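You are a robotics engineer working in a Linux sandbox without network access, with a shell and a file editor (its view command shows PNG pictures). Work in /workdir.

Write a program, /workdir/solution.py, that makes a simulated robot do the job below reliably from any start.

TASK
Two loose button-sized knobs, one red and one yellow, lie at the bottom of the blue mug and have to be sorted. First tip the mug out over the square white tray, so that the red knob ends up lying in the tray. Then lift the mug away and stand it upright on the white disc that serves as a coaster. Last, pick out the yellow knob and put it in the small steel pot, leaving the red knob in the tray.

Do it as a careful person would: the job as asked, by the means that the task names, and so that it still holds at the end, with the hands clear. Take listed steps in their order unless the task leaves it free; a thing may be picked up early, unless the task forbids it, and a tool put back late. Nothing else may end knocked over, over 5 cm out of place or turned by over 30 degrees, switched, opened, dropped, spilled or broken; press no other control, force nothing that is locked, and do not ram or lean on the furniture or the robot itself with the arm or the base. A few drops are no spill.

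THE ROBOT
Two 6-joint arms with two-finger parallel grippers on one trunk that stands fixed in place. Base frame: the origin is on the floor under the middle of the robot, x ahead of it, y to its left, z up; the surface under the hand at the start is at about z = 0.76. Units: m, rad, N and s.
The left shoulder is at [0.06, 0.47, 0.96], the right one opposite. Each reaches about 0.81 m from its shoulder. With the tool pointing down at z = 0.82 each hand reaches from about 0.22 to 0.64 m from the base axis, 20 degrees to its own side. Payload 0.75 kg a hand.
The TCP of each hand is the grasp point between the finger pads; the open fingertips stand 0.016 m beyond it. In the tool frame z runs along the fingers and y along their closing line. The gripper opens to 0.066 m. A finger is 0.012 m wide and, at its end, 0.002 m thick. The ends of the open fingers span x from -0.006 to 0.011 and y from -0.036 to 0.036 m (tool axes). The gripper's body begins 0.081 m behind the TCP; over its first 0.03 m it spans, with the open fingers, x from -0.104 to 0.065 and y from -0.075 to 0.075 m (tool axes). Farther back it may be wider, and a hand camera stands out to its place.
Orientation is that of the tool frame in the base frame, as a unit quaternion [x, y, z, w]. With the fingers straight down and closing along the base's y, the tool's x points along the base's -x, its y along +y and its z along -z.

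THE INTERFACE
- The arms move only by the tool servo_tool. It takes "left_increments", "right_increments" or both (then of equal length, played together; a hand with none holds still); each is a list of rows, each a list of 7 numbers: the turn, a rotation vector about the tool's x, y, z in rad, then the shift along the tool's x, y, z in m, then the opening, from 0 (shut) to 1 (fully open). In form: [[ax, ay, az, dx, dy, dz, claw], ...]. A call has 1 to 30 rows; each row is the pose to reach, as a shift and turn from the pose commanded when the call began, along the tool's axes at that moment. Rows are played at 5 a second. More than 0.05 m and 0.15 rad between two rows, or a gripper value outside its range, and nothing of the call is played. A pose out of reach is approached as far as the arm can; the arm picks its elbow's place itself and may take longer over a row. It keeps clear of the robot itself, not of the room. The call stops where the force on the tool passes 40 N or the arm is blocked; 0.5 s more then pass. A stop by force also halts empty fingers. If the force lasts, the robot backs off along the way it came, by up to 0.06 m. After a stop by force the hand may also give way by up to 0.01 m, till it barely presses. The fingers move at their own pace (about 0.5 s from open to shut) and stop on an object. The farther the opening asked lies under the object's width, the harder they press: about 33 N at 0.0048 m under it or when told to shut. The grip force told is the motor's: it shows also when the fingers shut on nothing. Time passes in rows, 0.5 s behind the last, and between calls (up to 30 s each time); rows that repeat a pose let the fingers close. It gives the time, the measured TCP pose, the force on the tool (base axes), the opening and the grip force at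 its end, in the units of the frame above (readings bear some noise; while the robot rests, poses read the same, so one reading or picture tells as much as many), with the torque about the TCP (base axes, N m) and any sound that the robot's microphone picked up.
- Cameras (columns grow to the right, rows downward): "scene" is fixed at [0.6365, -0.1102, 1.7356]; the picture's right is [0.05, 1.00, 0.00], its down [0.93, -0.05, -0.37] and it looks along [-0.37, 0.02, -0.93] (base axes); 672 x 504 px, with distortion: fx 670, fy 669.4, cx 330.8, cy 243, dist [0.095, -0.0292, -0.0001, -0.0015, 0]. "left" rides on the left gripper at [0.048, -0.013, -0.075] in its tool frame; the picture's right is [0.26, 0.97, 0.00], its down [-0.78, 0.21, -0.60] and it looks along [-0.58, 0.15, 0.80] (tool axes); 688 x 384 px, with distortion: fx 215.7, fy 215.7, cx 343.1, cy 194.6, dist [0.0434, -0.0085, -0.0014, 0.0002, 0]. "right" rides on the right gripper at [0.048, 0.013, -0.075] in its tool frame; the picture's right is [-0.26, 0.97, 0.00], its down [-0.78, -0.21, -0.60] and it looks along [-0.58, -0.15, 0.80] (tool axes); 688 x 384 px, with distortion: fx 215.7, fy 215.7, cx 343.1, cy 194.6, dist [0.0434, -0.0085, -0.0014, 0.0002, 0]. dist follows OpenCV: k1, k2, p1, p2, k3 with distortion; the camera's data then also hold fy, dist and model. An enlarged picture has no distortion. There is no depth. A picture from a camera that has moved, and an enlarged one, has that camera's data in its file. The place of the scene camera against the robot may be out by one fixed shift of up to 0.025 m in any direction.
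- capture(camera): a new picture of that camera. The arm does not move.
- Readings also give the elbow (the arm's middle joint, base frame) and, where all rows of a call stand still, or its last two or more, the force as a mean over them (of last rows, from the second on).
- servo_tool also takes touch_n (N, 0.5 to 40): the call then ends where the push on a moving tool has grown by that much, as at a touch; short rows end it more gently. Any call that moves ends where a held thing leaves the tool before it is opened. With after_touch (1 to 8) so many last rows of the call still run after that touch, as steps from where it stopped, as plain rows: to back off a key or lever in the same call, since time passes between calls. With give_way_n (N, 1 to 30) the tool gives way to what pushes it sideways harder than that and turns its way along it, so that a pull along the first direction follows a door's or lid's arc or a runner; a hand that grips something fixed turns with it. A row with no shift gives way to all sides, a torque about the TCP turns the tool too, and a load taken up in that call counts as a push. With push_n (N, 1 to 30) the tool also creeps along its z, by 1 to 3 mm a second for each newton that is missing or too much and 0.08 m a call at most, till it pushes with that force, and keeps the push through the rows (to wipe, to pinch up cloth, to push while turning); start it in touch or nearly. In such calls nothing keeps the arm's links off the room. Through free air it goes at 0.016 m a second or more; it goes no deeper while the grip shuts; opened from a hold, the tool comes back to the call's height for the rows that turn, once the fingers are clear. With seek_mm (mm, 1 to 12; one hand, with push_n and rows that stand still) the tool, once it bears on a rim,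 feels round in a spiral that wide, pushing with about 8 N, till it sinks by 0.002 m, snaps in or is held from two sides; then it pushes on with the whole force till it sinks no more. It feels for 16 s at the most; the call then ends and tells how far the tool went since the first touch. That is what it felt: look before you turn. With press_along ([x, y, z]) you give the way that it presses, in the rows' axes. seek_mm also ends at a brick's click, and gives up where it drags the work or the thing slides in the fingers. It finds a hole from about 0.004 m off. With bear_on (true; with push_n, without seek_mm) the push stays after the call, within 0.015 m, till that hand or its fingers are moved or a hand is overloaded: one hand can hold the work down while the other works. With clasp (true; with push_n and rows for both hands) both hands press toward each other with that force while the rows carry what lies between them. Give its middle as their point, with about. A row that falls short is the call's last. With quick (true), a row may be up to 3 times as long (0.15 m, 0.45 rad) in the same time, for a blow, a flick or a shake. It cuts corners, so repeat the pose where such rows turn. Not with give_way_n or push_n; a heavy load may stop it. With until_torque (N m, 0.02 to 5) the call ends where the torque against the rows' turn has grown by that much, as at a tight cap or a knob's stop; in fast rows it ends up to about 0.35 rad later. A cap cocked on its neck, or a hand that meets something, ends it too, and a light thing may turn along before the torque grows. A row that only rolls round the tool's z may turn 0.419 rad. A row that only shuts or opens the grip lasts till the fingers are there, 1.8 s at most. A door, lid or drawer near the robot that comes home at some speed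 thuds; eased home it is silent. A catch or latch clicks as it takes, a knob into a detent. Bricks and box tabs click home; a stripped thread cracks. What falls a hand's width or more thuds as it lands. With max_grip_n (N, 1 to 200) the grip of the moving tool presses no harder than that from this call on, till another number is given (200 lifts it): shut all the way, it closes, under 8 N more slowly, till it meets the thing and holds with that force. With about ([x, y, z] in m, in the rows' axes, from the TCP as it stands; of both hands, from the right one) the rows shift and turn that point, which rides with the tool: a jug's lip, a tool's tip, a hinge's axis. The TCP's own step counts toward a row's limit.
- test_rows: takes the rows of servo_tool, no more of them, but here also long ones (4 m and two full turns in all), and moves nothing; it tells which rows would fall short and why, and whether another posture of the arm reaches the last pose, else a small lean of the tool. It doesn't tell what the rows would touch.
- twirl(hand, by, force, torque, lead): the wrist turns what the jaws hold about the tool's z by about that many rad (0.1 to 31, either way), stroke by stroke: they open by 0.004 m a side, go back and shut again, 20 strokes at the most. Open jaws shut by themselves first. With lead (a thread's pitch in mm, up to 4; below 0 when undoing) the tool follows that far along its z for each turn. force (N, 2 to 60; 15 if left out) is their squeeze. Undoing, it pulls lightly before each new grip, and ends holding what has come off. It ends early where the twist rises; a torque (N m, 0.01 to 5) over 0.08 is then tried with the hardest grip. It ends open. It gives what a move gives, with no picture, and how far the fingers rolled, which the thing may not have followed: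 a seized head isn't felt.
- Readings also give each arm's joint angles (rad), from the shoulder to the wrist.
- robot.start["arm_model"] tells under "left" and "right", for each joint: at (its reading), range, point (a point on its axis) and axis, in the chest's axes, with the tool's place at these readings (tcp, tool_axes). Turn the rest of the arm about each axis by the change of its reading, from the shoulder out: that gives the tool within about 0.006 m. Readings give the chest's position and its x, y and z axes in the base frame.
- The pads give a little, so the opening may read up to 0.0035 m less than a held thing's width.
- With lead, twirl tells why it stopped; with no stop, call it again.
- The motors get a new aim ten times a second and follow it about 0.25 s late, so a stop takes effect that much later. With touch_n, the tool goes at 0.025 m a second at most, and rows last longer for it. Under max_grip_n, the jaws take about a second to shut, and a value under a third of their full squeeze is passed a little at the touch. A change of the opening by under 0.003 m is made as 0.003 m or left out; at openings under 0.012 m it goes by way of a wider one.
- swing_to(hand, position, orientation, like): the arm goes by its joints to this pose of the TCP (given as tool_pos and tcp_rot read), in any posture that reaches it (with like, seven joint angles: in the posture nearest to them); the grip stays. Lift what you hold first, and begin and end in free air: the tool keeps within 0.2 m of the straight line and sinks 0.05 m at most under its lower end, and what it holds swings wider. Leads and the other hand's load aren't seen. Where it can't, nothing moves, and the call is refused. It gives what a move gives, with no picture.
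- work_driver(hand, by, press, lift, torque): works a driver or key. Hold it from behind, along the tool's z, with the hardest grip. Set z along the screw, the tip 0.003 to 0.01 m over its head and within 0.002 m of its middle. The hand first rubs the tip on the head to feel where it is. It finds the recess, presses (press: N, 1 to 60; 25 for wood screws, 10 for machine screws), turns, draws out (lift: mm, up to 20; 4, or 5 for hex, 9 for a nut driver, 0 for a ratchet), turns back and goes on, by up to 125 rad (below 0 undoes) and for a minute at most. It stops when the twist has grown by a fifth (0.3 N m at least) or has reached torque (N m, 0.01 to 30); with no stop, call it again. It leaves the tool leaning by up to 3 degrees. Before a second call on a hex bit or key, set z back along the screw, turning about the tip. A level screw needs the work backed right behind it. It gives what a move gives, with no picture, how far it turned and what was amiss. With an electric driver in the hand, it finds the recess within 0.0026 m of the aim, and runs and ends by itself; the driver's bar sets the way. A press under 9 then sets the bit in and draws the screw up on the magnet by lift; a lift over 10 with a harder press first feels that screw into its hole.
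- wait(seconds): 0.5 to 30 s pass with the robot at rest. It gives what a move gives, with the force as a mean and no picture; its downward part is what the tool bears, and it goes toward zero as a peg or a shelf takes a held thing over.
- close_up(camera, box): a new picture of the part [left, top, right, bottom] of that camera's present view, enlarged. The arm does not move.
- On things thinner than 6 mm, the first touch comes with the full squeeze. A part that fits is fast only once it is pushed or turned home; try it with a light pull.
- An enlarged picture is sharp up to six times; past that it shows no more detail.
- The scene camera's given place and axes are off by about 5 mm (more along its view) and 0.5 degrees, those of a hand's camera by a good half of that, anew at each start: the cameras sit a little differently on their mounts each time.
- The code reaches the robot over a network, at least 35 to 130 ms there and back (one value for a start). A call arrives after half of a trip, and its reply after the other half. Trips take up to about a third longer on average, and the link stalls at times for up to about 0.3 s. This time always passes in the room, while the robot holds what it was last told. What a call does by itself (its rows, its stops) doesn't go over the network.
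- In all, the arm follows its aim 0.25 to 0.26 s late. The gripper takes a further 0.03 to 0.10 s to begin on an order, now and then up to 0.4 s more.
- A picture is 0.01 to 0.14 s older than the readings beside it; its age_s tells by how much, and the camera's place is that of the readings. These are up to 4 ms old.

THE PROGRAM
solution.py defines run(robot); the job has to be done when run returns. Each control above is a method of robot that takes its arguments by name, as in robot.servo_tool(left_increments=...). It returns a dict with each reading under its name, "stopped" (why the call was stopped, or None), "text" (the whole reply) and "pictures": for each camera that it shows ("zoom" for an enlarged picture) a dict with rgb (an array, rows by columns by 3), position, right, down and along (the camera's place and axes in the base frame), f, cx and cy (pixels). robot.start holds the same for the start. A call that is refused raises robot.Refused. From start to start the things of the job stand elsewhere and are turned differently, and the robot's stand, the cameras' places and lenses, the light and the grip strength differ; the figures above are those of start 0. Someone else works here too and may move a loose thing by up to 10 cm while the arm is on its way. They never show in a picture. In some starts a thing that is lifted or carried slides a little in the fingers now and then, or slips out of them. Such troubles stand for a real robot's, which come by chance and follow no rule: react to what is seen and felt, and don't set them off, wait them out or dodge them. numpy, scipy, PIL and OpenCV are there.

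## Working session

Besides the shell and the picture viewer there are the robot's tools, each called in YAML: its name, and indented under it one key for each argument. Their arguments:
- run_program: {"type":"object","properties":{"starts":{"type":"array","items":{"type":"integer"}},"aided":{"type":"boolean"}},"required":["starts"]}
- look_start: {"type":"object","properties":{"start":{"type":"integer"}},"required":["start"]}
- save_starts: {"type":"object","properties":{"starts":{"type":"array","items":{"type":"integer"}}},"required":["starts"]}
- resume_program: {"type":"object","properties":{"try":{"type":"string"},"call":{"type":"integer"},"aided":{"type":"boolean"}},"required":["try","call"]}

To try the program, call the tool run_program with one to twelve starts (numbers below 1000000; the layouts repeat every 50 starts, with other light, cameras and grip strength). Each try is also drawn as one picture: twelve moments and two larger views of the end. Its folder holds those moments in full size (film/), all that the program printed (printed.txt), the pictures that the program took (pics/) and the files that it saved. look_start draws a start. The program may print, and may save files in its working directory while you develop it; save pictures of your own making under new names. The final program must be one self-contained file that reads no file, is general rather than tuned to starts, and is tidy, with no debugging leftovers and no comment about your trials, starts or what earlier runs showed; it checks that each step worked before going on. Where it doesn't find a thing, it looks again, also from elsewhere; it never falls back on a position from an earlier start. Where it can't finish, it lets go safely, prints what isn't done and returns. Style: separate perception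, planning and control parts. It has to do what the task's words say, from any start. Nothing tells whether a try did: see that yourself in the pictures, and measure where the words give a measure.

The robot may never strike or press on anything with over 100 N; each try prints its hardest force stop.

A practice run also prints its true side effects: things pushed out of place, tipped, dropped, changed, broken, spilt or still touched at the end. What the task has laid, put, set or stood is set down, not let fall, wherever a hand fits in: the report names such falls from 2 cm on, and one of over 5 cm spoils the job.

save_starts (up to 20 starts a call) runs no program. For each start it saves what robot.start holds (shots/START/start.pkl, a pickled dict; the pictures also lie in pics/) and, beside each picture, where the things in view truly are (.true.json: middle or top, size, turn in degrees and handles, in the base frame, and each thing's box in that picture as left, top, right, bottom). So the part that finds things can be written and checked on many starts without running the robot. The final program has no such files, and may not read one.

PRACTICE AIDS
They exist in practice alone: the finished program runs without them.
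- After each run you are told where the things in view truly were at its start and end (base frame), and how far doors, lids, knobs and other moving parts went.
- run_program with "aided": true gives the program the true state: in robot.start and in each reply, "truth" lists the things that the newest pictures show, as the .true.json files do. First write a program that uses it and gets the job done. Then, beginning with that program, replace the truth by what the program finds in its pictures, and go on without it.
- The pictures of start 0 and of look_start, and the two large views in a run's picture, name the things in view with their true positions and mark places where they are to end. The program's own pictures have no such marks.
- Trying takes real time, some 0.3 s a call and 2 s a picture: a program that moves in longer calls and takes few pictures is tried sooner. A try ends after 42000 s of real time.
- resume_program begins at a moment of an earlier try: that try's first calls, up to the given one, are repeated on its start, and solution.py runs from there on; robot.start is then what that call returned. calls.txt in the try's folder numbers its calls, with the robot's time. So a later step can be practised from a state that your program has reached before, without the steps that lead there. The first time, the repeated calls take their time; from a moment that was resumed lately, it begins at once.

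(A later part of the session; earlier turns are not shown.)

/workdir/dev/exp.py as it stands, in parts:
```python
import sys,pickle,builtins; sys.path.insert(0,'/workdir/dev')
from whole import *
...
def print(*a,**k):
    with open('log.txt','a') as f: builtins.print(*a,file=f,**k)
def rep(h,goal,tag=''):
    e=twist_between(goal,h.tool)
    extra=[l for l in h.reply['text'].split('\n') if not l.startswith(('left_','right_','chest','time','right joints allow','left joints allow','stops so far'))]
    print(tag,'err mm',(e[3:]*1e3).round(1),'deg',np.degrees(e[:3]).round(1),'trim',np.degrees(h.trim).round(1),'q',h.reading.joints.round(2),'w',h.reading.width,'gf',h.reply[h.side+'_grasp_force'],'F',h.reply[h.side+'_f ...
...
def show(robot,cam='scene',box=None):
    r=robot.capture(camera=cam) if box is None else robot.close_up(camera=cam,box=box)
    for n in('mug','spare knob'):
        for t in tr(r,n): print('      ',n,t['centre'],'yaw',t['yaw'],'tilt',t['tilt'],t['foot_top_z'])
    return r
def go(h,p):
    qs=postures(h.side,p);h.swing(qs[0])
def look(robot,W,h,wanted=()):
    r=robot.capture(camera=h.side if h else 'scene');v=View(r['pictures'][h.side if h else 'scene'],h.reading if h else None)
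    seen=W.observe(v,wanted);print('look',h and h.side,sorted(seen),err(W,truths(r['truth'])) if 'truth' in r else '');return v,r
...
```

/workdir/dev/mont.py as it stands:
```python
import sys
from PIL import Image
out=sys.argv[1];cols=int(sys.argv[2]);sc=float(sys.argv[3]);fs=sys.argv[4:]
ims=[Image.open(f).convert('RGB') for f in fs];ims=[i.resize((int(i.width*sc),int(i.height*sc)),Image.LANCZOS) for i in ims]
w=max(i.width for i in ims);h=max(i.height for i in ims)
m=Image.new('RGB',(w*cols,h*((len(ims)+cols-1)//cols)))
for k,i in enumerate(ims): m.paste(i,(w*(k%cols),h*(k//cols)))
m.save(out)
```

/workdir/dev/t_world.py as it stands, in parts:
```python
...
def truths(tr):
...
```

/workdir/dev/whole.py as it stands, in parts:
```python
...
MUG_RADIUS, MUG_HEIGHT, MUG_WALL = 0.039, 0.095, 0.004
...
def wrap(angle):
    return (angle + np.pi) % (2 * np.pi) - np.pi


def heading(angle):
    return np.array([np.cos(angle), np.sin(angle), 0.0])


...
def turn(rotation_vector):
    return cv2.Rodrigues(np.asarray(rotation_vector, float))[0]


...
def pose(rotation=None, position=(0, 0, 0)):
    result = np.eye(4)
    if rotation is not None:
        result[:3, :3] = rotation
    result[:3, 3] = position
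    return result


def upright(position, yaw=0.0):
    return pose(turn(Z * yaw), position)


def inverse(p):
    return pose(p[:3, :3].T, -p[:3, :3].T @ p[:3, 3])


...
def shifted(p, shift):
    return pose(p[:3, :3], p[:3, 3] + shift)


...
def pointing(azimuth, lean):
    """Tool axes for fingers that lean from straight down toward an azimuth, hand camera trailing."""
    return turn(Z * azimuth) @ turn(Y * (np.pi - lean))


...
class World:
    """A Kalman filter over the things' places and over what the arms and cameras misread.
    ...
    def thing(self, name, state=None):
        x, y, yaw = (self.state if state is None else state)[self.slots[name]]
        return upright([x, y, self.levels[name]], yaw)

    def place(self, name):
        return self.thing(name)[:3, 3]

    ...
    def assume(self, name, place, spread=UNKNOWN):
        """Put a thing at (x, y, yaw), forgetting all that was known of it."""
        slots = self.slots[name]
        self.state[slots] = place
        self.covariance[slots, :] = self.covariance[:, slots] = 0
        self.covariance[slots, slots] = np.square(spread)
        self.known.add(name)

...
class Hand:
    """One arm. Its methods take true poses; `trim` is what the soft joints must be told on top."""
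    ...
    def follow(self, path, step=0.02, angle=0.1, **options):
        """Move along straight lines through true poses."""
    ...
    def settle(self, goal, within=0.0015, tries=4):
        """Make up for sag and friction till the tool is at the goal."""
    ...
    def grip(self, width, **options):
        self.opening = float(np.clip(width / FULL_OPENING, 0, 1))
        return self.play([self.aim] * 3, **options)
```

run_program:
  starts: [3]
  aided: true

```text
start 3: the program ran to its end; ended at 9 s after 10 calls; force stops 0; side effects: none; picture: runs/008_start3/film.png
truly, at the start (base frame, m): mug middle [0.444, -0.315, 0.807], turned 145.0 degrees; badge tub middle [0.355, -0.048, 0.775], turned 87.0 degrees; spare knob middle [0.468, -0.331, 0.775], turned 145.0 degrees; badge tub top [0.355, -0.048, 0.763], turned 87.0 degrees; blank disc middle [0.43, 0.241, 0.761], turned -89.0 degrees; spare knob middle [0.45, -0.319, 0.775], turned 145.0 degrees; cleaning pot middle [0.273, 0.147, 0.803], turned -177.0 degrees; cassette recorder stop key middle [0.53, 0.093, 0.819], slid to -0.0 (shut 0.0, open 0.003); cassette recorder forward key middle [0.53, 0.124, 0.819], slid to -0.0 (shut 0.0, open 0.003); mixer second channel fader middle [0.554, -0.069, 0.829], slid to 0.0 (shut 0.0, open 0.066); cassette recorder rewind key middle [0.53, 0.155, 0.819], slid to -0.0 (shut 0.0, open 0.003); mixer third channel fader middle [0.554, -0.123, 0.829], slid to 0.0 (shut 0.0, open 0.066); mixer first channel fader middle [0.587, -0.015, 0.829], slid to 0.033 (shut 0.0, open 0.066); cassette recorder play key middle [0.53, 0.186, 0.819], slid to -0.0 (shut 0.0, open 0.003); cassette recorder level knob middle [0.583, 0.099, 0.825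], turned to 135.0 degrees (shut 0.0, open 270.0); cassette recorder record key middle [0.53, 0.217, 0.819], slid to -0.0 (shut 0.0, open 0.003)
truly, at the end (base frame, m): mug middle [0.444, -0.315, 0.807], turned 145.0 degrees; badge tub middle [0.355, -0.048, 0.775], turned 87.0 degrees; spare knob middle [0.468, -0.331, 0.775], turned 145.0 degrees; badge tub top [0.355, -0.048, 0.763], turned 87.0 degrees; blank disc middle [0.43, 0.241, 0.761], turned -89.0 degrees; spare knob middle [0.45, -0.319, 0.775], turned 145.0 degrees; cleaning pot middle [0.273, 0.147, 0.803], turned -177.0 degrees; mixer sixth channel fader middle [0.554, -0.285, 0.829], slid to 0.0 (shut 0.0, open 0.066); mixer fifth channel fader middle [0.554, -0.231, 0.829], slid to 0.0 (shut 0.0, open 0.066); drum machine first step key middle [0.529, -0.496, 0.808], slid to -0.0 (shut 0.0, open 0.003); mixer main fader middle [0.62, -0.368, 0.829], slid to 0.066 (shut 0.0, open 0.066); drum machine second step key middle [0.529, -0.531, 0.808], slid to -0.0 (shut 0.0, open 0.003); mixer fourth channel fader middle [0.554, -0.177, 0.829], slid to 0.0 (shut 0.0, open 0.066); drum machine third step key middle [0.529, -0.567, 0.808], slid to -0.0 (shut 0.0, open 0.003); drum machine voice selector middle [0.607, -0.505, 0.814], turned to 0.0 degrees (shut 0.0, open 120.0); mixer sixth channel mute switch middle [0.657, -0.285, 0.827], turned to -7.0 degrees (shut -7.0, open 7.0)
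truly, parts that move: cassette recorder stop key slides from 0 (shut) to 3 (open) mm: -0 at the start, -0 to -0 on the way, -0 at the end; cassette recorder forward key slides from 0 (shut) to 3 (open) mm: -0 at the start, -0 to -0 on the way, -0 at the end; mixer second channel fader slides from 0 (shut) to 66 (open) mm: 0 at the start, 0 to 0 on the way, 0 at the end; cassette recorder rewind key slides from 0 (shut) to 3 (open) mm: -0 at the start, -0 to -0 on the way, -0 at the end; mixer third channel fader slides from 0 (shut) to 66 (open) mm: 0 at the start, 0 to 0 on the way, 0 at the end; mixer first channel fader slides from 0 (shut) to 66 (open) mm: 33 at the start, 33 to 33 on the way, 33 at the end; cassette recorder play key slides from 0 (shut) to 3 (open) mm: -0 at the start, -0 to -0 on the way, -0 at the end; cassette recorder level knob turns from 0 (shut) to 270 (open) degrees: 135 at the start, 135 to 135 on the way, 135 at the end
```

```bash
cd /workdir && cat runs/008_start3/log.txt; grep -h "grasp_force" runs/00*/calls.txt | head -3; grep -h -o "gf [0-9.]*" runs/00*/printed.txt runs/00*/log.txt | sort | uniq -c
```

```text
{'mug': array([ 0.4596, -0.3259,  2.5307]), 'tray': array([ 0.355 , -0.048 ,  1.5184]), 'disc': array([ 0.43  ,  0.241 , -1.5533]), 'pot': array([ 0.273 ,  0.147 , -3.0892])}
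look right ['handle', 'mug', 'pot', 'tray']  tray   0.0  -0.5  -0.0° disc   0.0   0.0 pot   0.0  -0.1 mug  -0.1   0.6  -0.1°
look right ['disc', 'handle', 'mug', 'tray']  tray   0.4  -0.5   0.0° disc   0.1   0.2 pot   0.0   0.0 mug   0.2   0.4  -0.2°
look right ['disc', 'handle', 'mug', 'tray']  tray   0.6  -0.9  -0.1° disc   0.1  -0.1 pot   0.0   0.0 mug  -0.8   1.2   0.1°
look right ['handle', 'mug']  tray   0.0   0.0   0.0° disc   0.0   0.0 pot   0.0   0.0 mug  -0.3  -0.0   0.1°
[ 0.0035  0.0094 -0.0072 -0.0072  0.0263 -0.001 ]
-0.8 0.0 0 [ 0.    0.58  1.73  0.95  1.08 -2.14] None
-0.8 0.0 1 [ 0.58  0.82  1.25 -0.64  1.58  2.32] [0.6  0.67 2.13 2.08 1.17 0.3 ]
-0.8 15.0 0 [ 0.03  0.67  1.55  0.82  1.28 -2.19] None
-0.8 15.0 1 [ 0.63  0.73  1.43 -0.74  1.4   2.24] [0.54 0.73 1.95 1.72 1.25 0.47]
-0.8 30.0 0 [ 0.08  0.76  1.37  0.71  1.47 -2.26] [ 1.26  1.26  0.72 -1.    2.11 -0.91]
-0.8 30.0 1 [ 0.67  0.64  1.61 -0.86  1.21  2.17] [0.52 0.82 1.72 1.44 1.39 0.61]
-0.8 45.0 0 [ 0.13  0.84  1.2   0.61  1.64 -2.35] [ 1.31  1.08  1.11 -1.07  1.85 -0.82]
-0.8 45.0 1 [ 0.7   0.54  1.79 -1.    1.02  2.13] [0.53 0.92 1.47 1.24 1.58 0.72]
-0.8 60.0 0 [ 0.19  0.92  1.04  0.5   1.81 -2.47] [ 1.35  0.95  1.41 -1.2   1.62 -0.74]
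-0.8 60.0 1 [ 0.7   0.46  1.96 -1.18  0.82  2.12] [0.57 1.05 1.18 1.09 1.79 0.8 ]
-0.8 225.0 0 [ 0.68  0.38  2.11 -1.1   0.93  2.28] [0.53 0.92 1.47 1.24 1.58 0.72]
-0.8 225.0 1 [ 0.04  0.67  1.54  0.55  1.55 -2.51] [ 1.31  1.08  1.11 -1.07  1.85 -0.82]
-0.8 240.0 0 [ 0.62  0.31  2.24 -1.35  0.73  2.28] [0.57 1.05 1.18 1.09 1.79 0.8 ]
-0.8 240.0 1 [ 0.08  0.76  1.36  0.42  1.71 -2.63] [ 1.35  0.95  1.41 -1.2   1.62 -0.74]
-0.8 255.0 0 [ 0.53  0.26  2.34 -1.71  0.54  2.34] [0.62 1.21 0.83 1.01 2.04 0.89]
-0.8 255.0 1 [ 0.14  0.85  1.18  0.29  1.85 -2.77] [ 1.37  0.84  1.67 -1.39  1.43 -0.64]
-0.8 270.0 0 [ 0.4   0.23  2.38 -2.25  0.37  2.57] None
-0.8 270.0 1 [ 0.2   0.93  1.03  0.15  1.97 -2.95] [ 1.36  0.75  1.9  -1.65  1.28 -0.5 ]
-0.8 285.0 0 [ 0.26  0.24  2.38  3.14  0.27 -3.14] None
-0.8 285.0 1 [ 0.26  0.98  0.92 -0.    2.04  3.14] [ 1.32  0.69  2.09 -1.99  1.19 -0.34]
-0.8 300.0 0 [ 0.14  0.27  2.31  2.2   0.34 -2.5 ] None
-0.8 300.0 1 [ 0.33  1.01  0.86 -0.16  2.05  2.93] [ 1.21  0.64  2.24 -2.4   1.16 -0.18]
-0.8 315.0 0 [ 0.05  0.33  2.21  1.65  0.5  -2.23] None
-0.8 315.0 1 [ 0.4   1.01  0.88 -0.31  2.    2.73] [ 1.06  0.62  2.33 -2.85  1.17 -0.05]
-0.8 330.0 0 [ 0.01  0.4   2.07  1.33  0.69 -2.13] None
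-0.8 330.0 1 [ 0.46  0.96  0.96 -0.43  1.9   2.56] [0.88 0.62 2.34 2.96 1.17 0.03]
-0.8 345.0 0 [-0.01  0.49  1.9   1.11  0.89 -2.12] None
-0.8 345.0 1 [ 0.53  0.9   1.09 -0.54  1.75  2.43] [0.71 0.64 2.27 2.5  1.16 0.14]
0.8 0.0 0 [ 0.58  0.82  1.25 -0.64  1.58 -0.82] [ 0.6   0.67  2.13  2.08  1.17 -2.84]
0.8 0.0 1 [0.   0.58 1.73 0.95 1.08 1.  ] None
0.8 15.0 0 [ 0.63  0.73  1.43 -0.74  1.4  -0.91] [ 0.54  0.73  1.95  1.72  1.25 -2.67]
0.8 15.0 1 [0.03 0.67 1.55 0.82 1.28 0.95] None
0.8 30.0 0 [ 0.67  0.64  1.61 -0.86  1.21 -0.97] [ 0.52  0.82  1.72  1.44  1.39 -2.53]
0.8 30.0 1 [0.08 0.76 1.37 0.71 1.47 0.88] [ 1.26  1.26  0.72 -1.    2.11  2.23]
0.8 45.0 0 [ 0.7   0.54  1.79 -1.    1.02 -1.01] [ 0.53  0.92  1.47  1.24  1.58 -2.42]
0.8 45.0 1 [0.13 0.84 1.2  0.61 1.64 0.79] [ 1.31  1.08  1.11 -1.07  1.85  2.32]
0.8 60.0 0 [ 0.7   0.46  1.96 -1.18  0.82 -1.02] [ 0.57  1.05  1.18  1.09  1.79 -2.34]
0.8 60.0 1 [0.19 0.92 1.04 0.5  1.81 0.67] [ 1.35  0.95  1.41 -1.2   1.62  2.4 ]
0.8 225.0 0 [0.04 0.67 1.54 0.55 1.55 0.63] [ 1.31  1.08  1.11 -1.07  1.85  2.32]
0.8 225.0 1 [ 0.68  0.38  2.11 -1.1   0.93 -0.86] [ 0.53  0.92  1.47  1.24  1.58 -2.42]
0.8 240.0 0 [0.08 0.76 1.36 0.42 1.71 0.51] [ 1.35  0.95  1.41 -1.2   1.62  2.4 ]
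0.8 240.0 1 [ 0.62  0.31  2.24 -1.35  0.73 -0.86] [ 0.57  1.05  1.18  1.09  1.79 -2.34]
0.8 255.0 0 [0.14 0.85 1.18 0.29 1.85 0.37] [ 1.37  0.84  1.67 -1.39  1.43  2.5 ]
0.8 255.0 1 [ 0.53  0.26  2.34 -1.71  0.54 -0.8 ] [ 0.62  1.21  0.83  1.01  2.04 -2.26]
0.8 270.0 0 [0.2  0.93 1.03 0.15 1.97 0.2 ] [ 1.36  0.75  1.9  -1.65  1.28  2.64]
0.8 270.0 1 [ 0.4   0.23  2.38 -2.25  0.37 -0.57] None
0.8 285.0 0 [ 0.26  0.98  0.92 -0.    2.04 -0.  ] [ 1.32  0.69  2.09 -1.99  1.19  2.8 ]
0.8 285.0 1 [0.26 0.24 2.38 3.14 0.27 0.  ] None
0.8 300.0 0 [ 0.33  1.01  0.86 -0.16  2.05 -0.21] [ 1.21  0.64  2.24 -2.4   1.16  2.97]
0.8 300.0 1 [0.14 0.27 2.31 2.2  0.34 0.64] None
0.8 315.0 0 [ 0.4   1.01  0.88 -0.31  2.   -0.41] [ 1.06  0.62  2.33 -2.85  1.17  3.09]
0.8 315.0 1 [0.05 0.33 2.21 1.65 0.5  0.92] None
0.8 330.0 0 [ 0.46  0.96  0.96 -0.43  1.9  -0.58] [ 0.88  0.62  2.34  2.96  1.17 -3.11]
0.8 330.0 1 [0.01 0.4  2.07 1.33 0.69 1.01] None
0.8 345.0 0 [ 0.53  0.9   1.09 -0.54  1.75 -0.72] [ 0.71  0.64  2.27  2.5   1.16 -3.  ]
0.8 345.0 1 [-0.01  0.49  1.9   1.11  0.89  1.02] None
      4 gf 0.0
      2 gf 0.1
      3 gf 0.2
      1 gf 15.3
      1 gf 15.5
      3 gf 16.2
      3 gf 16.4
      1 gf 16.5
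      1 gf 16.6
      3 gf 21.7
      2 gf 21.9
      2 gf 22.0
      1 gf 22.1
      1 gf 22.2
      1 gf 22.3
```

```bash
cd /workdir && cat >> dev/exp.py <<'EOF'
def chord_grip(mug,azimuth,lean,flip,tipdepth):
    out=heading(azimuth);y=out*(1 if flip else -1)
    Rm=turn(y*lean)@np.c_[np.cross(y,-Z),y,-Z];t=np.cross(y,-Z)*np.sign(lean);l=abs(lean)
    d=tipdepth-0.016*np.cos(l)
    back=0.03
    for _ in range(20):
        hw=np.interp(back,[-.016,.01,.036,.048],[.005,.011,.019,.028]);back=(d+hw*np.sin(l))/np.cos(l)
    s0=-(back*np.sin(l)+hw*np.cos(l));s1=0.016*np.sin(l)+0.005*np.cos(l)
    half=min((s1-s0)/2,0.033);gap=0.039-np.sqrt(0.035**2-half**2)
    print('chord',s0,s1,gap)
    return pose(Rm,mug+out*(MUG_RADIUS-gap/2)+Z*(MUG_HEIGHT-d)-t*(s0+s1)/2),gap
def setup(robot):
    W=World();R=Hand(robot,W,'right');L=Hand(robot,W,'left')
    T=truths(robot.start['truth'])
    for h,m in((R,-1),(L,1)): go(h,pose(pointing(-0.26*m,0.0),[0.3,0.27*m,1.12]))
    r=robot.capture(camera='scene');T.update(truths(r['truth']))
    W.handle_known=True
    def anchor():
        for n in T: W.assume(n,T[n],[0.0005,0.0005,0.005])
    anchor();look(robot,W,R);mug=W.place('mug')
    for az,lean,off in((0.3,0.2,[-0.04,0.08,0.28]),(1.3,0.4,[-0.03,-0.05,0.24])):
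        go(R,pose(pointing(az,lean),mug+off));anchor();look(robot,W,R)
    return W,R,L,T,anchor
EOF
cat > solution.py <<'EOF'
import sys; sys.path.insert(0,'/workdir/dev')
from exp import *
def run(robot):
    W,R,L,T,anchor=setup(robot);mug=W.place('mug')
    g,gap=chord_grip(mug,np.radians(235),0.8,1,0.022)
    a=shifted(g,Z*0.09);go(R,a);R.grip(gap+0.025);rep(R,a,'above')
    for i in range(3): R.settle(a,0.0005,1);rep(R,a,'settle')
    anchor();look(robot,W,R)
    a=shifted(g,Z*0.035);R.follow([a]);rep(R,a,'near');R.settle(a);rep(R,a,'settled');anchor();look(robot,W,R)
    R.follow([g]);rep(R,g,'at');R.settle(g);rep(R,g,'settled');show(robot,'right')
    R.grip(0);rep(R,g,'shut');show(robot,'right')
    a=shifted(g,Z*0.06);R.follow([a],step=0.01);rep(R,a,'lifted');show(robot,'right')
    tray=W.place('tray');a=shifted(g,Z*0.06+tray-mug);R.follow([a]);rep(R,a,'carried');show(robot,'scene')
    M=upright(mug);G=inverse(M)@g;axis=-g[:3,1];fwd=np.cross(axis,Z)
    lip=fwd*MUG_RADIUS+Z*MUG_HEIGHT
    for tilt in (30,60,90,105,115,125,90,45,0):
        Rm=turn(axis*np.radians(tilt));h=0.02 if tilt>90 else 0.035+MUG_HEIGHT*np.cos(np.radians(tilt))
        Mp=pose(Rm,tray+Z*(0.003+h)-Rm@lip);a=Mp@G
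        R.follow([a],angle=0.06);rep(R,a,'tilt %d'%tilt)
        if tilt==90: R.settle(a,0.003,1);rep(R,a,'settled')
        show(robot,'right' if tilt%10 else 'scene')
EOF
```

```text
(no output)
```

run_program:
  starts: [3]
  aided: true

```text
start 3: the program ran to its end; ended at 50 s after 45 calls; force stops 0; side effects: tea mug is still touched; picture: runs/009_start3/film.png
truly, at the start (base frame, m): mug middle [0.444, -0.315, 0.807], turned 145.0 degrees; badge tub middle [0.355, -0.048, 0.775], turned 87.0 degrees; spare knob middle [0.468, -0.331, 0.775], turned 145.0 degrees; badge tub top [0.355, -0.048, 0.763], turned 87.0 degrees; blank disc middle [0.43, 0.241, 0.761], turned -89.0 degrees; spare knob middle [0.45, -0.319, 0.775], turned 145.0 degrees; cleaning pot middle [0.273, 0.147, 0.803], turned -177.0 degrees; cassette recorder stop key middle [0.53, 0.093, 0.819], slid to -0.0 (shut 0.0, open 0.003); cassette recorder forward key middle [0.53, 0.124, 0.819], slid to -0.0 (shut 0.0, open 0.003); mixer second channel fader middle [0.554, -0.069, 0.829], slid to 0.0 (shut 0.0, open 0.066); cassette recorder rewind key middle [0.53, 0.155, 0.819], slid to -0.0 (shut 0.0, open 0.003); mixer third channel fader middle [0.554, -0.123, 0.829], slid to 0.0 (shut 0.0, open 0.066); mixer first channel fader middle [0.587, -0.015, 0.829], slid to 0.033 (shut 0.0, open 0.066); cassette recorder play key middle [0.53, 0.186, 0.819], slid to -0.0 (shut 0.0, open 0.003); cassette recorder level knob middle [0.583, 0.099, 0.825], turned to 135.0 degrees (shut 0.0, open 270.0); cassette recorder record key middle [0.53, 0.217, 0.819], slid to -0.0 (shut 0.0, open 0.003)
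truly, at the end (base frame, m): mug middle [0.334, -0.021, 0.837], turned 120.0 degrees; badge tub middle [0.354, -0.046, 0.775], turned 87.0 degrees; badge tub top [0.354, -0.046, 0.763], turned 87.0 degrees; blank disc middle [0.43, 0.241, 0.761], turned -89.0 degrees; spare knob middle [0.355, -0.03, 0.811], turned 71.0 degrees; cleaning pot middle [0.273, 0.147, 0.803], turned -177.0 degrees; mixer second channel fader middle [0.554, -0.069, 0.829], slid to 0.0 (shut 0.0, open 0.066); mixer third channel fader middle [0.554, -0.123, 0.829], slid to 0.0 (shut 0.0, open 0.066); cassette recorder stop key middle [0.53, 0.093, 0.819], slid to -0.0 (shut 0.0, open 0.003); mixer fourth channel fader middle [0.554, -0.177, 0.829], slid to 0.0 (shut 0.0, open 0.066); mixer first channel fader middle [0.587, -0.015, 0.829], slid to 0.033 (shut 0.0, open 0.066); cassette recorder forward key middle [0.53, 0.124, 0.819], slid to -0.0 (shut 0.0, open 0.003); mixer fifth channel fader middle [0.554, -0.231, 0.829], slid to 0.0 (shut 0.0, open 0.066); cassette recorder rewind key middle [0.53, 0.155, 0.819], slid to -0.0 (shut 0.0, open 0.003); cassette recorder level knob middle [0.583, 0.099, 0.825], turned to 135.0 degrees (shut 0.0, open 270.0); cassette recorder play key middle [0.53, 0.186, 0.819], slid to -0.0 (shut 0.0, open 0.003)
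truly, parts that move: cassette recorder stop key slides from 0 (shut) to 3 (open) mm: -0 at the start, -0 to -0 on the way, -0 at the end; cassette recorder forward key slides from 0 (shut) to 3 (open) mm: -0 at the start, -0 to -0 on the way, -0 at the end; mixer second channel fader slides from 0 (shut) to 66 (open) mm: 0 at the start, 0 to 0 on the way, 0 at the end; cassette recorder rewind key slides from 0 (shut) to 3 (open) mm: -0 at the start, -0 to -0 on the way, -0 at the end; mixer third channel fader slides from 0 (shut) to 66 (open) mm: 0 at the start, 0 to 0 on the way, 0 at the end; mixer first channel fader slides from 0 (shut) to 66 (open) mm: 33 at the start, 33 to 33 on the way, 33 at the end; cassette recorder play key slides from 0 (shut) to 3 (open) mm: -0 at the start, -0 to -0 on the way, -0 at the end; cassette recorder level knob turns from 0 (shut) to 270 (open) degrees: 135 at the start, 135 to 135 on the way, 135 at the end
```

```bash
cd /workdir && cat runs/009_start3/log.txt | cut -c1-260
```

```text
look right ['handle', 'mug', 'pot', 'tray']  tray   0.0  -0.5  -0.0° disc   0.0   0.0 pot   0.0  -0.1 mug  -0.1   0.6  -0.1°
look right ['disc', 'handle', 'mug', 'tray']  tray   0.2  -0.4  -0.0° disc   0.1   0.1 pot   0.0   0.0 mug  -0.1   0.3  -0.2°
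look right ['disc', 'handle', 'mug', 'tray']  tray   0.6  -0.9  -0.0° disc   0.0  -0.1 pot   0.0   0.0 mug  -0.7   1.1   0.2°
chord -0.0378897459059853 0.014961231001128191 0.01605019477226573
above err mm [ 2.2 -2.7  0.6] deg [-1.3  0.2 -0.8] trim [0. 0. 0. 0. 0. 0.] q [ 0.62  0.12  2.09 -1.01  0.92 -1.26] w 0.041 gf 0.1 F [2.0, 1.3, 6.2]  
settle err mm [ -2.7   1.5 -10.2] deg [0.3 1.  0.5] trim [ 0.1 -0.8  0.9  0.1 -1.5  0.4] q [ 0.62  0.12  2.12 -1.01  0.88 -1.25] w 0.041 gf 0.1 F [10.1, 8.4, -0.7]  
settle err mm [-3.4 -0.5 -7. ] deg [-0.5  1.1  0.6] trim [ 0.  -1.6  0.2 -0.1 -0.3 -0.1] q [ 0.62  0.12  2.12 -1.01  0.89 -1.26] w 0.041 gf 0.0 F [-0.5, -0.9, -9.5]  
settle err mm [0.4 0.4 0.8] deg [-0.1 -0.1  0. ] trim [-0.  -2.  -0.6 -0.2  0.2  0.3] q [ 0.62  0.11  2.1  -1.01  0.9  -1.26] w 0.041 gf 0.0 F [-0.9, -1.6, -9.7]  
look right []  tray   0.0   0.0   0.0° disc   0.0   0.0 pot   0.0   0.0 mug   0.0   0.0   0.0°
near err mm [ 5.1  2.8 15.9] deg [ 1.3 -2.4 -0.2] trim [-0.  -2.  -0.6 -0.2  0.2  0.3] q [ 0.62  0.2   2.15 -1.15  0.82 -1.04] w 0.041 gf 0.1 F [2.4, 3.2, 6.0]  
settled err mm [ 0.4  0.9 -0.3] deg [0.3 0.  0.1] trim [-0.1 -0.1 -0.1  0.3 -0.1 -0.3] q [ 0.62  0.24  2.15 -1.14  0.81 -1.05] w 0.041 gf 0.1 F [1.8, 3.0, 4.8]  
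look right ['handle', 'mug']  tray   0.0   0.0   0.0° disc   0.0   0.0 pot   0.0   0.0 mug  -0.2   0.0   0.0°
at err mm [ 0.1 -0.3  0.4] deg [-0.   0.1 -0.4] trim [-0.1 -0.1 -0.1  0.3 -0.1 -0.3] q [ 0.62  0.32  2.17 -1.22  0.77 -0.93] w 0.041 gf 0.0 F [3.2, 1.5, 5.9]  
settled err mm [ 0.1 -0.3  0.4] deg [-0.   0.1 -0.4] trim [-0.1 -0.1 -0.1  0.3 -0.1 -0.3] q [ 0.62  0.32  2.17 -1.22  0.77 -0.93] w 0.041 gf 0.0 F [3.2, 1.5, 5.9]  
       mug [0.444, -0.315, 0.807] yaw 145.0 tilt 0 [0.76, 0.855]
       spare knob [0.468, -0.331, 0.775] yaw 145.0 tilt 0 [0.767, 0.783]
       spare knob [0.45, -0.319, 0.775] yaw 145.0 tilt 0 [0.767, 0.783]
shut err mm [0.7 0.1 0.7] deg [-0.1  0.  -0.1] trim [-0.1 -0.1 -0.1  0.3 -0.1 -0.3] q [ 0.62  0.32  2.17 -1.22  0.77 -0.93] w 0.0111 gf 21.4 F [1.7, 1.9, 8.4]  
       mug [0.456, -0.313, 0.808] yaw 134.0 tilt 2 [0.759, 0.858]
       spare knob [0.48, -0.335, 0.776] yaw 120.0 tilt 2 [0.768, 0.785]
       spare knob [0.461, -0.319, 0.776] yaw 135.0 tilt 2 [0.767, 0.784]
lifted err mm [ -6.8  -3.5 -21. ] deg [-1.6  2.8  0.3] trim [-0.1 -0.1 -0.1  0.3 -0.1 -0.3] q [ 0.62  0.2   2.15 -1.06  0.84 -1.17] w 0.0062 gf 21.0 F [-0.3, -0.5, -13.6]  
       mug [0.462, -0.324, 0.839] yaw 122.0 tilt 12 [0.78, 0.897]
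       spare knob [0.485, -0.353, 0.813] yaw 108.0 tilt 12 [0.803, 0.823]
       spare knob [0.47, -0.335, 0.808] yaw 123.0 tilt 12 [0.798, 0.818]
carried err mm [  0.9  -4.8 -10.7] deg [-0.9  0.9  0. ] trim [-0.1 -0.1 -0.1  0.3 -0.1 -0.3] q [ 1.22  0.64  1.38 -0.75  1.42 -1.09] w 0.0062 gf 21.5 F [-6.3, -21.2, -2.0]  
       mug [0.368, -0.048, 0.848] yaw 121.0 tilt 13 [0.788, 0.909]
       spare knob [0.392, -0.077, 0.823] yaw 107.0 tilt 13 [0.812, 0.834]
       spare knob [0.377, -0.059, 0.818] yaw 123.0 tilt 13 [0.808, 0.828]
tilt 30 err mm [ -1.9  -3.7 -23.2] deg [-2.6  1.1  0.3] trim [-0.1 -0.1 -0.1  0.3 -0.1 -0.3] q [ 1.13  0.6   1.38 -0.28  1.24 -1.31] w 0.0062 gf 21.5 F [10.3, 20.8, -4.3]  
       mug [0.314, -0.012, 0.823] yaw 120.0 tilt 17 [0.757, 0.888]
       spare knob [0.324, -0.033, 0.784] yaw 106.0 tilt 17 [0.772, 0.796]
       spare knob [0.31, -0.015, 0.79] yaw 121.0 tilt 17 [0.778, 0.802]
tilt 60 err mm [1.3 0.7 1.3] deg [ 0.1 -0.4  0.1] trim [-0.1 -0.1 -0.1  0.3 -0.1 -0.3] q [ 0.91  0.55  1.44  0.27  1.14 -1.73] w 0.0048 gf 20.8 F [0.9, 0.9, 6.5]  
       mug [0.323, -0.006, 0.825] yaw 112.0 tilt 22 [0.755, 0.895]
       spare knob [0.336, -0.03, 0.781] yaw 94.0 tilt 22 [0.768, 0.793]
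       spare knob [0.341, -0.011, 0.783] yaw 71.0 tilt 22 [0.771, 0.795]
tilt 90 err mm [ 7.   1.4 12.2] deg [ 2.2 -1.1 -0.4] trim [-0.1 -0.1 -0.1  0.3 -0.1 -0.3] q [ 0.69  0.73  1.41  0.8   1.28 -2.18] w 0.0075 gf 21.0 F [-9.8, -12.0, 14.0]  
settled err mm [5.7 0.3 9. ] deg [ 1.4 -0.7 -0.2] trim [ 0.6  1.1 -0.1 -0.7  0.   1. ] q [ 0.69  0.74  1.41  0.79  1.29 -2.17] w 0.0094 gf 21.8 F [-5.3, -12.8, 22.3]  
       mug [0.338, -0.008, 0.832] yaw 107.0 tilt 52 [0.752, 0.912]
       spare knob [0.339, -0.006, 0.78] yaw 83.0 tilt 52 [0.764, 0.796]
tilt 105 err mm [-5.8 -0.5 -8.8] deg [-1.2  0.9  0.4] trim [ 0.6  1.1 -0.1 -0.7  0.   1. ] q [ 0.63  0.92  1.33  0.96  1.45 -2.28] w 0.0075 gf 20.4 F [-13.7, -10.4, 11.7]  
       mug [0.326, -0.017, 0.819] yaw 55.0 tilt 89 [0.75, 0.889]
       spare knob [0.289, -0.015, 0.782] yaw -123.0 tilt 99 [0.767, 0.796]
       spare knob [0.301, -0.002, 0.778] yaw 24.0 tilt 102 [0.762, 0.793]
tilt 115 err mm [-6.9  0.4 -8.1] deg [-1.1  0.7  0.9] trim [ 0.6  1.1 -0.1 -0.7  0.   1. ] q [ 0.6   1.    1.26  1.06  1.58 -2.32] w 0.0059 gf 21.1 F [-11.1, -7.0, 10.7]  
       mug [0.325, -0.016, 0.819] yaw 59.0 tilt 89 [0.749, 0.889]
       spare knob [0.288, -0.019, 0.783] yaw -118.0 tilt 99 [0.768, 0.797]
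       spare knob [0.298, -0.006, 0.777] yaw 30.0 tilt 101 [0.762, 0.793]
tilt 125 err mm [-7.2  1.3 -2.8] deg [-2.3  1.1  0.8] trim [ 0.6  1.1 -0.1 -0.7  0.   1. ] q [ 0.58  1.09  1.19  1.16  1.71 -2.31] w 0.0049 gf 21.0 F [-15.3, -9.6, 21.5]  
       mug [0.329, -0.015, 0.818] yaw 61.0 tilt 87 [0.746, 0.89]
       spare knob [0.306, -0.005, 0.778] yaw 36.0 tilt 100 [0.766, 0.79]
tilt 90 err mm [ -2.1  -2.9 -12.4] deg [-0.8  1.6  0.4] trim [ 0.6  1.1 -0.1 -0.7  0.   1. ] q [ 0.7   0.79  1.4   0.78  1.3  -2.16] w 0.009 gf 20.6 F [15.2, 6.8, 5.1]  
settled err mm [ -4.2  -2.5 -11.1] deg [-1.5  0.5 -0.1] trim [ 0.8 -0.9  0.5 -0.8 -0.8  1.3] q [ 0.71  0.77  1.42  0.77  1.28 -2.15] w 0.009 gf 20.4 F [13.8, 8.3, -0.7]  
       mug [0.312, -0.016, 0.826] yaw 93.0 tilt 78 [0.751, 0.901]
       spare knob [0.298, -0.002, 0.782] yaw 43.0 tilt 93 [0.768, 0.796]
tilt 45 err mm [ -6.   -2.7 -20. ] deg [-2.   0.6 -0.3] trim [ 0.8 -0.9  0.5 -0.8 -0.8  1.3] q [ 1.03  0.56  1.44 -0.02  1.16 -1.48] w 0.0061 gf 20.5 F [-2.5, -4.8, -10.2]  
       mug [0.31, -0.01, 0.827] yaw 118.0 tilt 24 [0.755, 0.899]
       spare knob [0.318, -0.037, 0.782] yaw -146.0 tilt 24 [0.769, 0.795]
       spare knob [0.329, -0.021, 0.782] yaw 71.0 tilt 24 [0.769, 0.794]
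tilt 0 err mm [-5.   0.6 -4.5] deg [0.3 0.3 1.1] trim [ 0.8 -0.9  0.5 -0.8 -0.8  1.3] q [ 1.31  0.7   1.33 -0.74  1.44 -1.02] w 0.006 gf 21.4 F [-4.3, -18.4, -1.1]  
       mug [0.334, -0.021, 0.837] yaw 120.0 tilt 20 [0.769, 0.905]
       spare knob [0.334, -0.041, 0.806] yaw -148.0 tilt 20 [0.794, 0.819]
       spare knob [0.357, -0.032, 0.812] yaw 71.0 tilt 20 [0.8, 0.823]
```

```bash
cd /workdir && ls runs/009_start3/pics/*.png runs/009_start3/film; python3 dev/mont.py /tmp/m.png 3 0.9 $(ls runs/009_start3/pics/*right.png | sed -n '6,11p')
```

```text
runs/009_start3/pics/000_left.png
runs/009_start3/pics/000_right.png
runs/009_start3/pics/000_scene.png
runs/009_start3/pics/003_scene.png
runs/009_start3/pics/004_right.png
runs/009_start3/pics/006_right.png
runs/009_start3/pics/008_right.png
runs/009_start3/pics/015_right.png
runs/009_start3/pics/019_right.png
runs/009_start3/pics/021_right.png
runs/009_start3/pics/023_right.png
runs/009_start3/pics/026_right.png
runs/009_start3/pics/028_scene.png
runs/009_start3/pics/030_scene.png
runs/009_start3/pics/032_scene.png
runs/009_start3/pics/035_scene.png
runs/009_start3/pics/037_right.png
runs/009_start3/pics/039_right.png
runs/009_start3/pics/041_right.png
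runs/009_start3/pics/045_scene.png
runs/009_start3/pics/047_right.png
runs/009_start3/pics/050_scene.png

runs/009_start3/film:
00_0s.png
01_3s.png
02_10s.png
03_22s.png
04_25s.png
05_28s.png
06_31s.png
07_34s.png
08_42s.png
09_50s.png
10_50s.png
11_50s.png
```

View /tmp/m.png

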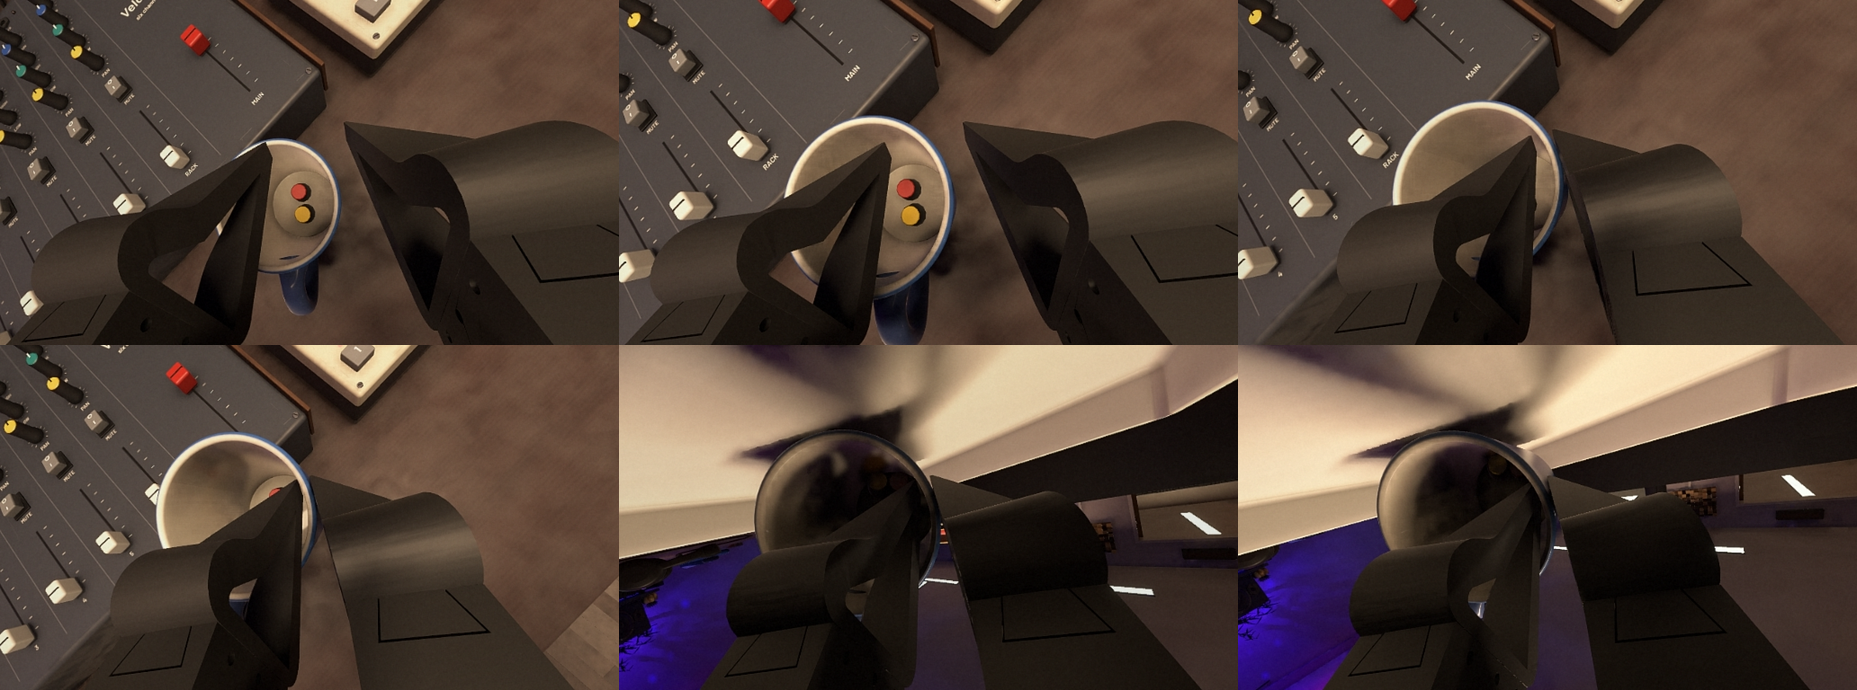

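View /workdir/runs/009_start3/film.png

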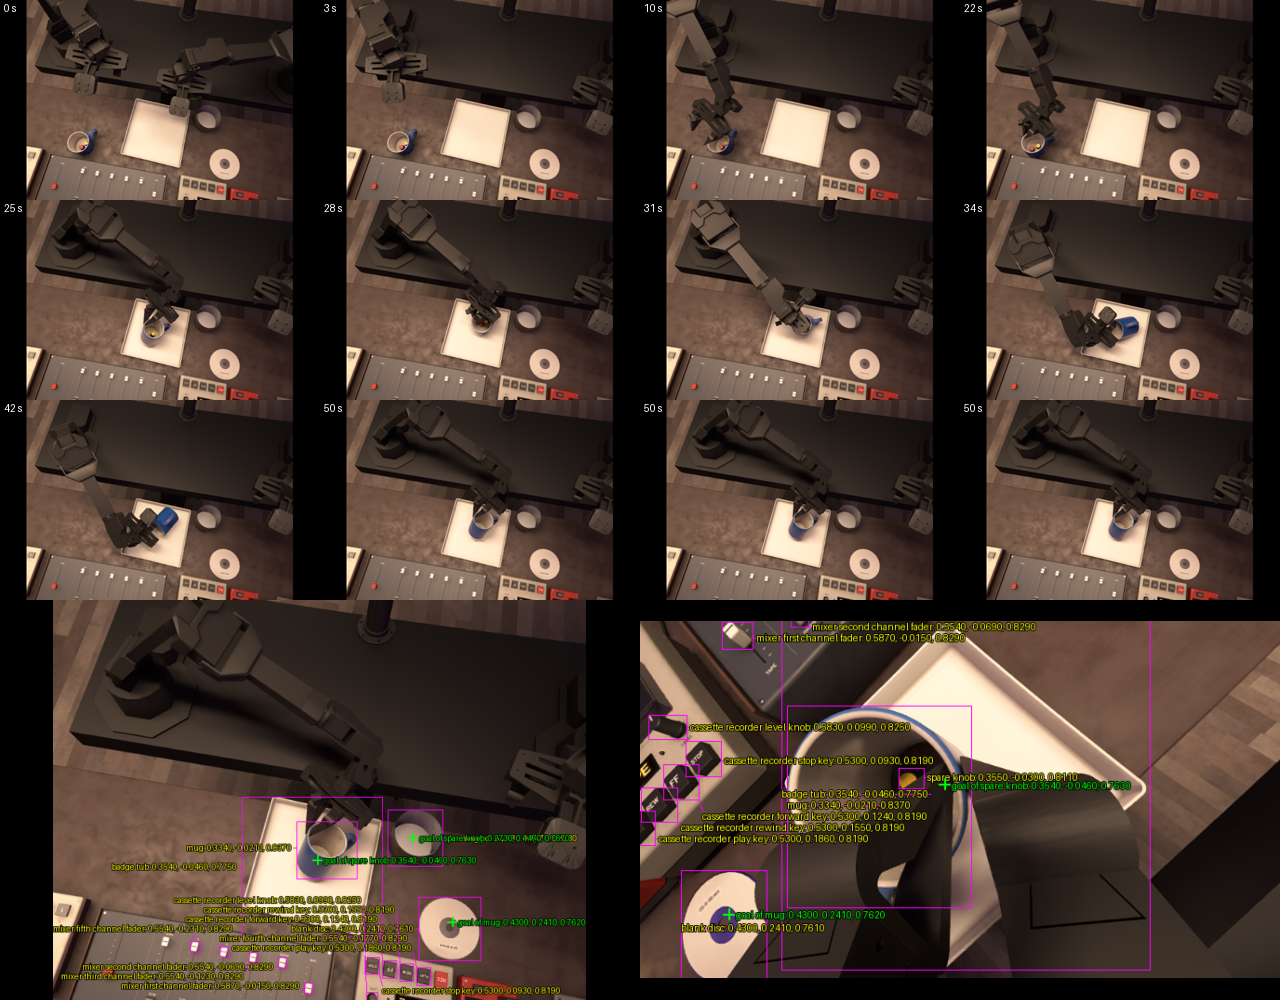

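```bash
cd /workdir && grep -l "gf 16" runs/*/printed.txt runs/*/log.txt
python3 - <<'EOF'
import json,glob,sys
sys.path.insert(0,'dev')
from t_world import *
for k in range(20):
    T={}
    for f in glob.glob(f'shots/{k}/**/*.true.json',recursive=True):
        j=json.load(open(f)); T.update(truths(j if isinstance(j,list) else j['things']))
    c=json.load(open(f'shots/{k}/pics/000_scene.json'))
    print(k,' '.join('%s %.3f %.3f'%(n,*T[n][:2])+(' %4.0f'%np.degrees(T[n][2] if n=='mug' else wrap(4*T[n][2])/4) if n in('mug','tray') else '') for n in ('mug','tray','disc','pot') if n in T),'cam',np.round(c['position'],2))
EOF
```

```text
runs/003_start8/printed.txt
0 mug 0.440 -0.355   37 tray 0.402 -0.071    8 disc 0.480 0.170 pot 0.357 0.151 cam [ 0.64 -0.11  1.74]
1 mug 0.404 -0.305   97 tray 0.370 -0.040    0 disc 0.430 0.170 pot 0.303 0.218 cam [0.43 0.01 1.78]
2 mug 0.332 -0.310   69 tray 0.370 -0.090    0 disc 0.430 0.120 pot 0.331 0.274 cam [ 0.48 -0.06  2.16]
3 mug 0.460 -0.326  145 tray 0.355 -0.048   -3 disc 0.430 0.241 pot 0.273 0.147 cam [ 0.57 -0.    1.77]
4 mug 0.348 -0.352   -4 tray 0.351 -0.062   -7 disc 0.427 0.210 pot 0.301 0.151 cam [0.34 0.74 1.17]
5 mug 0.330 -0.323  -79 tray 0.377 -0.121   -3 disc 0.415 0.156 pot 0.273 0.186 cam [ 0.05 -0.1   1.8 ]
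6 mug 0.342 -0.308   55 tray 0.371 -0.072    2 disc 0.430 0.170 pot 0.310 0.291 cam [0.49 0.04 1.81]
7 mug 0.358 -0.287  -78 tray 0.367 -0.096   -1 disc 0.430 0.170 pot 0.333 0.298 cam [ 0.64 -0.17  2.12]
8 mug 0.464 -0.268 -148 tray 0.348 -0.047   19 disc 0.430 0.220 pot 0.293 0.218 cam [ 0.27 -0.15  2.14]
9 mug 0.466 -0.246 -103 tray 0.359 -0.031   -2 disc 0.430 0.220 pot 0.306 0.251 cam [0.73 0.01 2.07]
10 mug 0.381 -0.332   87 tray 0.356 -0.048   -7 disc 0.419 0.176 pot 0.289 0.312 cam [0.23 0.06 1.85]
11 mug 0.465 -0.382   54 tray 0.420 -0.040    0 disc 0.480 0.170 pot 0.366 0.314 cam [ 0.38 -0.21  2.21]
12 mug 0.506 -0.235 -175 tray 0.390 -0.047   -6 disc 0.480 0.170 pot 0.334 0.188 cam [ 0.65 -0.46  1.54]
13 mug 0.366 -0.174  163 tray 0.370 0.060    0 disc 0.430 0.270 pot 0.279 0.389 cam [0.5  0.09 1.75]
14 mug 0.385 -0.213   40 tray 0.370 0.010    0 disc 0.430 0.220 pot 0.310 0.201 cam [0.54 0.1  1.7 ]
15 mug 0.370 -0.319   -1 tray 0.334 -0.100    7 disc 0.430 0.170 pot 0.306 0.270 cam [ 0.49 -0.19  1.79]
16 mug 0.455 -0.332  -61 tray 0.372 -0.130   -7 disc 0.430 0.120 pot 0.265 0.217 cam [0.45 0.05 1.83]
17 mug 0.436 -0.297  109 tray 0.338 -0.046   13 disc 0.430 0.270 pot 0.309 0.312 cam [0.49 0.   1.8 ]
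18 mug 0.375 -0.292   37 tray 0.370 -0.040    0 disc 0.430 0.170 pot 0.302 0.155 cam [0.58 0.13 2.07]
19 mug 0.467 -0.346  -90 tray 0.370 -0.040    0 disc 0.423 0.221 pot 0.293 0.214 cam [ 0.26 -0.88  1.26]
```

```bash
cd /workdir && cat >> dev/exp.py <<'EOF'
def handle_grip(phi,tip,flip=False):
    w=np.array([np.sin(phi),0,np.cos(phi)])
    Rm=pointing(np.pi,phi)
    if flip: Rm=Rm@turn(Z*np.pi)
    return pose(Rm,np.array([tip[0],0,tip[1]])+0.016*w)
def approach(R,g,back,tag=''):
    for d in back:
        a=shifted(g,-g[:3,2]*d);R.follow([a]);R.settle(a);rep(R,a,tag+' back %g'%d)
EOF
cat > solution.py <<'EOF'
import sys; sys.path.insert(0,'/workdir/dev')
from exp import *
def run(robot):
    W,R,L,T,anchor=setup(robot);M=W.thing('mug')
    G=handle_grip(np.radians(30),(0.050,0.018),True);g=M@G
    a=shifted(g,-g[:3,2]*0.12);go(R,a);R.grip(0.04);anchor();look(robot,W,R)
    approach(R,g,[0.07]);anchor();look(robot,W,R)
    approach(R,g,[0.03,0]);show(robot,'right')
    R.grip(0);rep(R,g,'shut');show(robot,'right')
    a=shifted(g,Z*0.06);R.follow([a],step=0.01);rep(R,a,'lifted');show(robot,'right')
    robot.wait(seconds=5);show(robot,'scene')
    R.follow([shifted(a,Y*0.1),a]);rep(R,a,'moved');show(robot,'right')
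    pickle.dump((W,T,R.aim,R.trim,R.reading),open('state.pkl','wb'))
EOF
```

```text
(no output)
```

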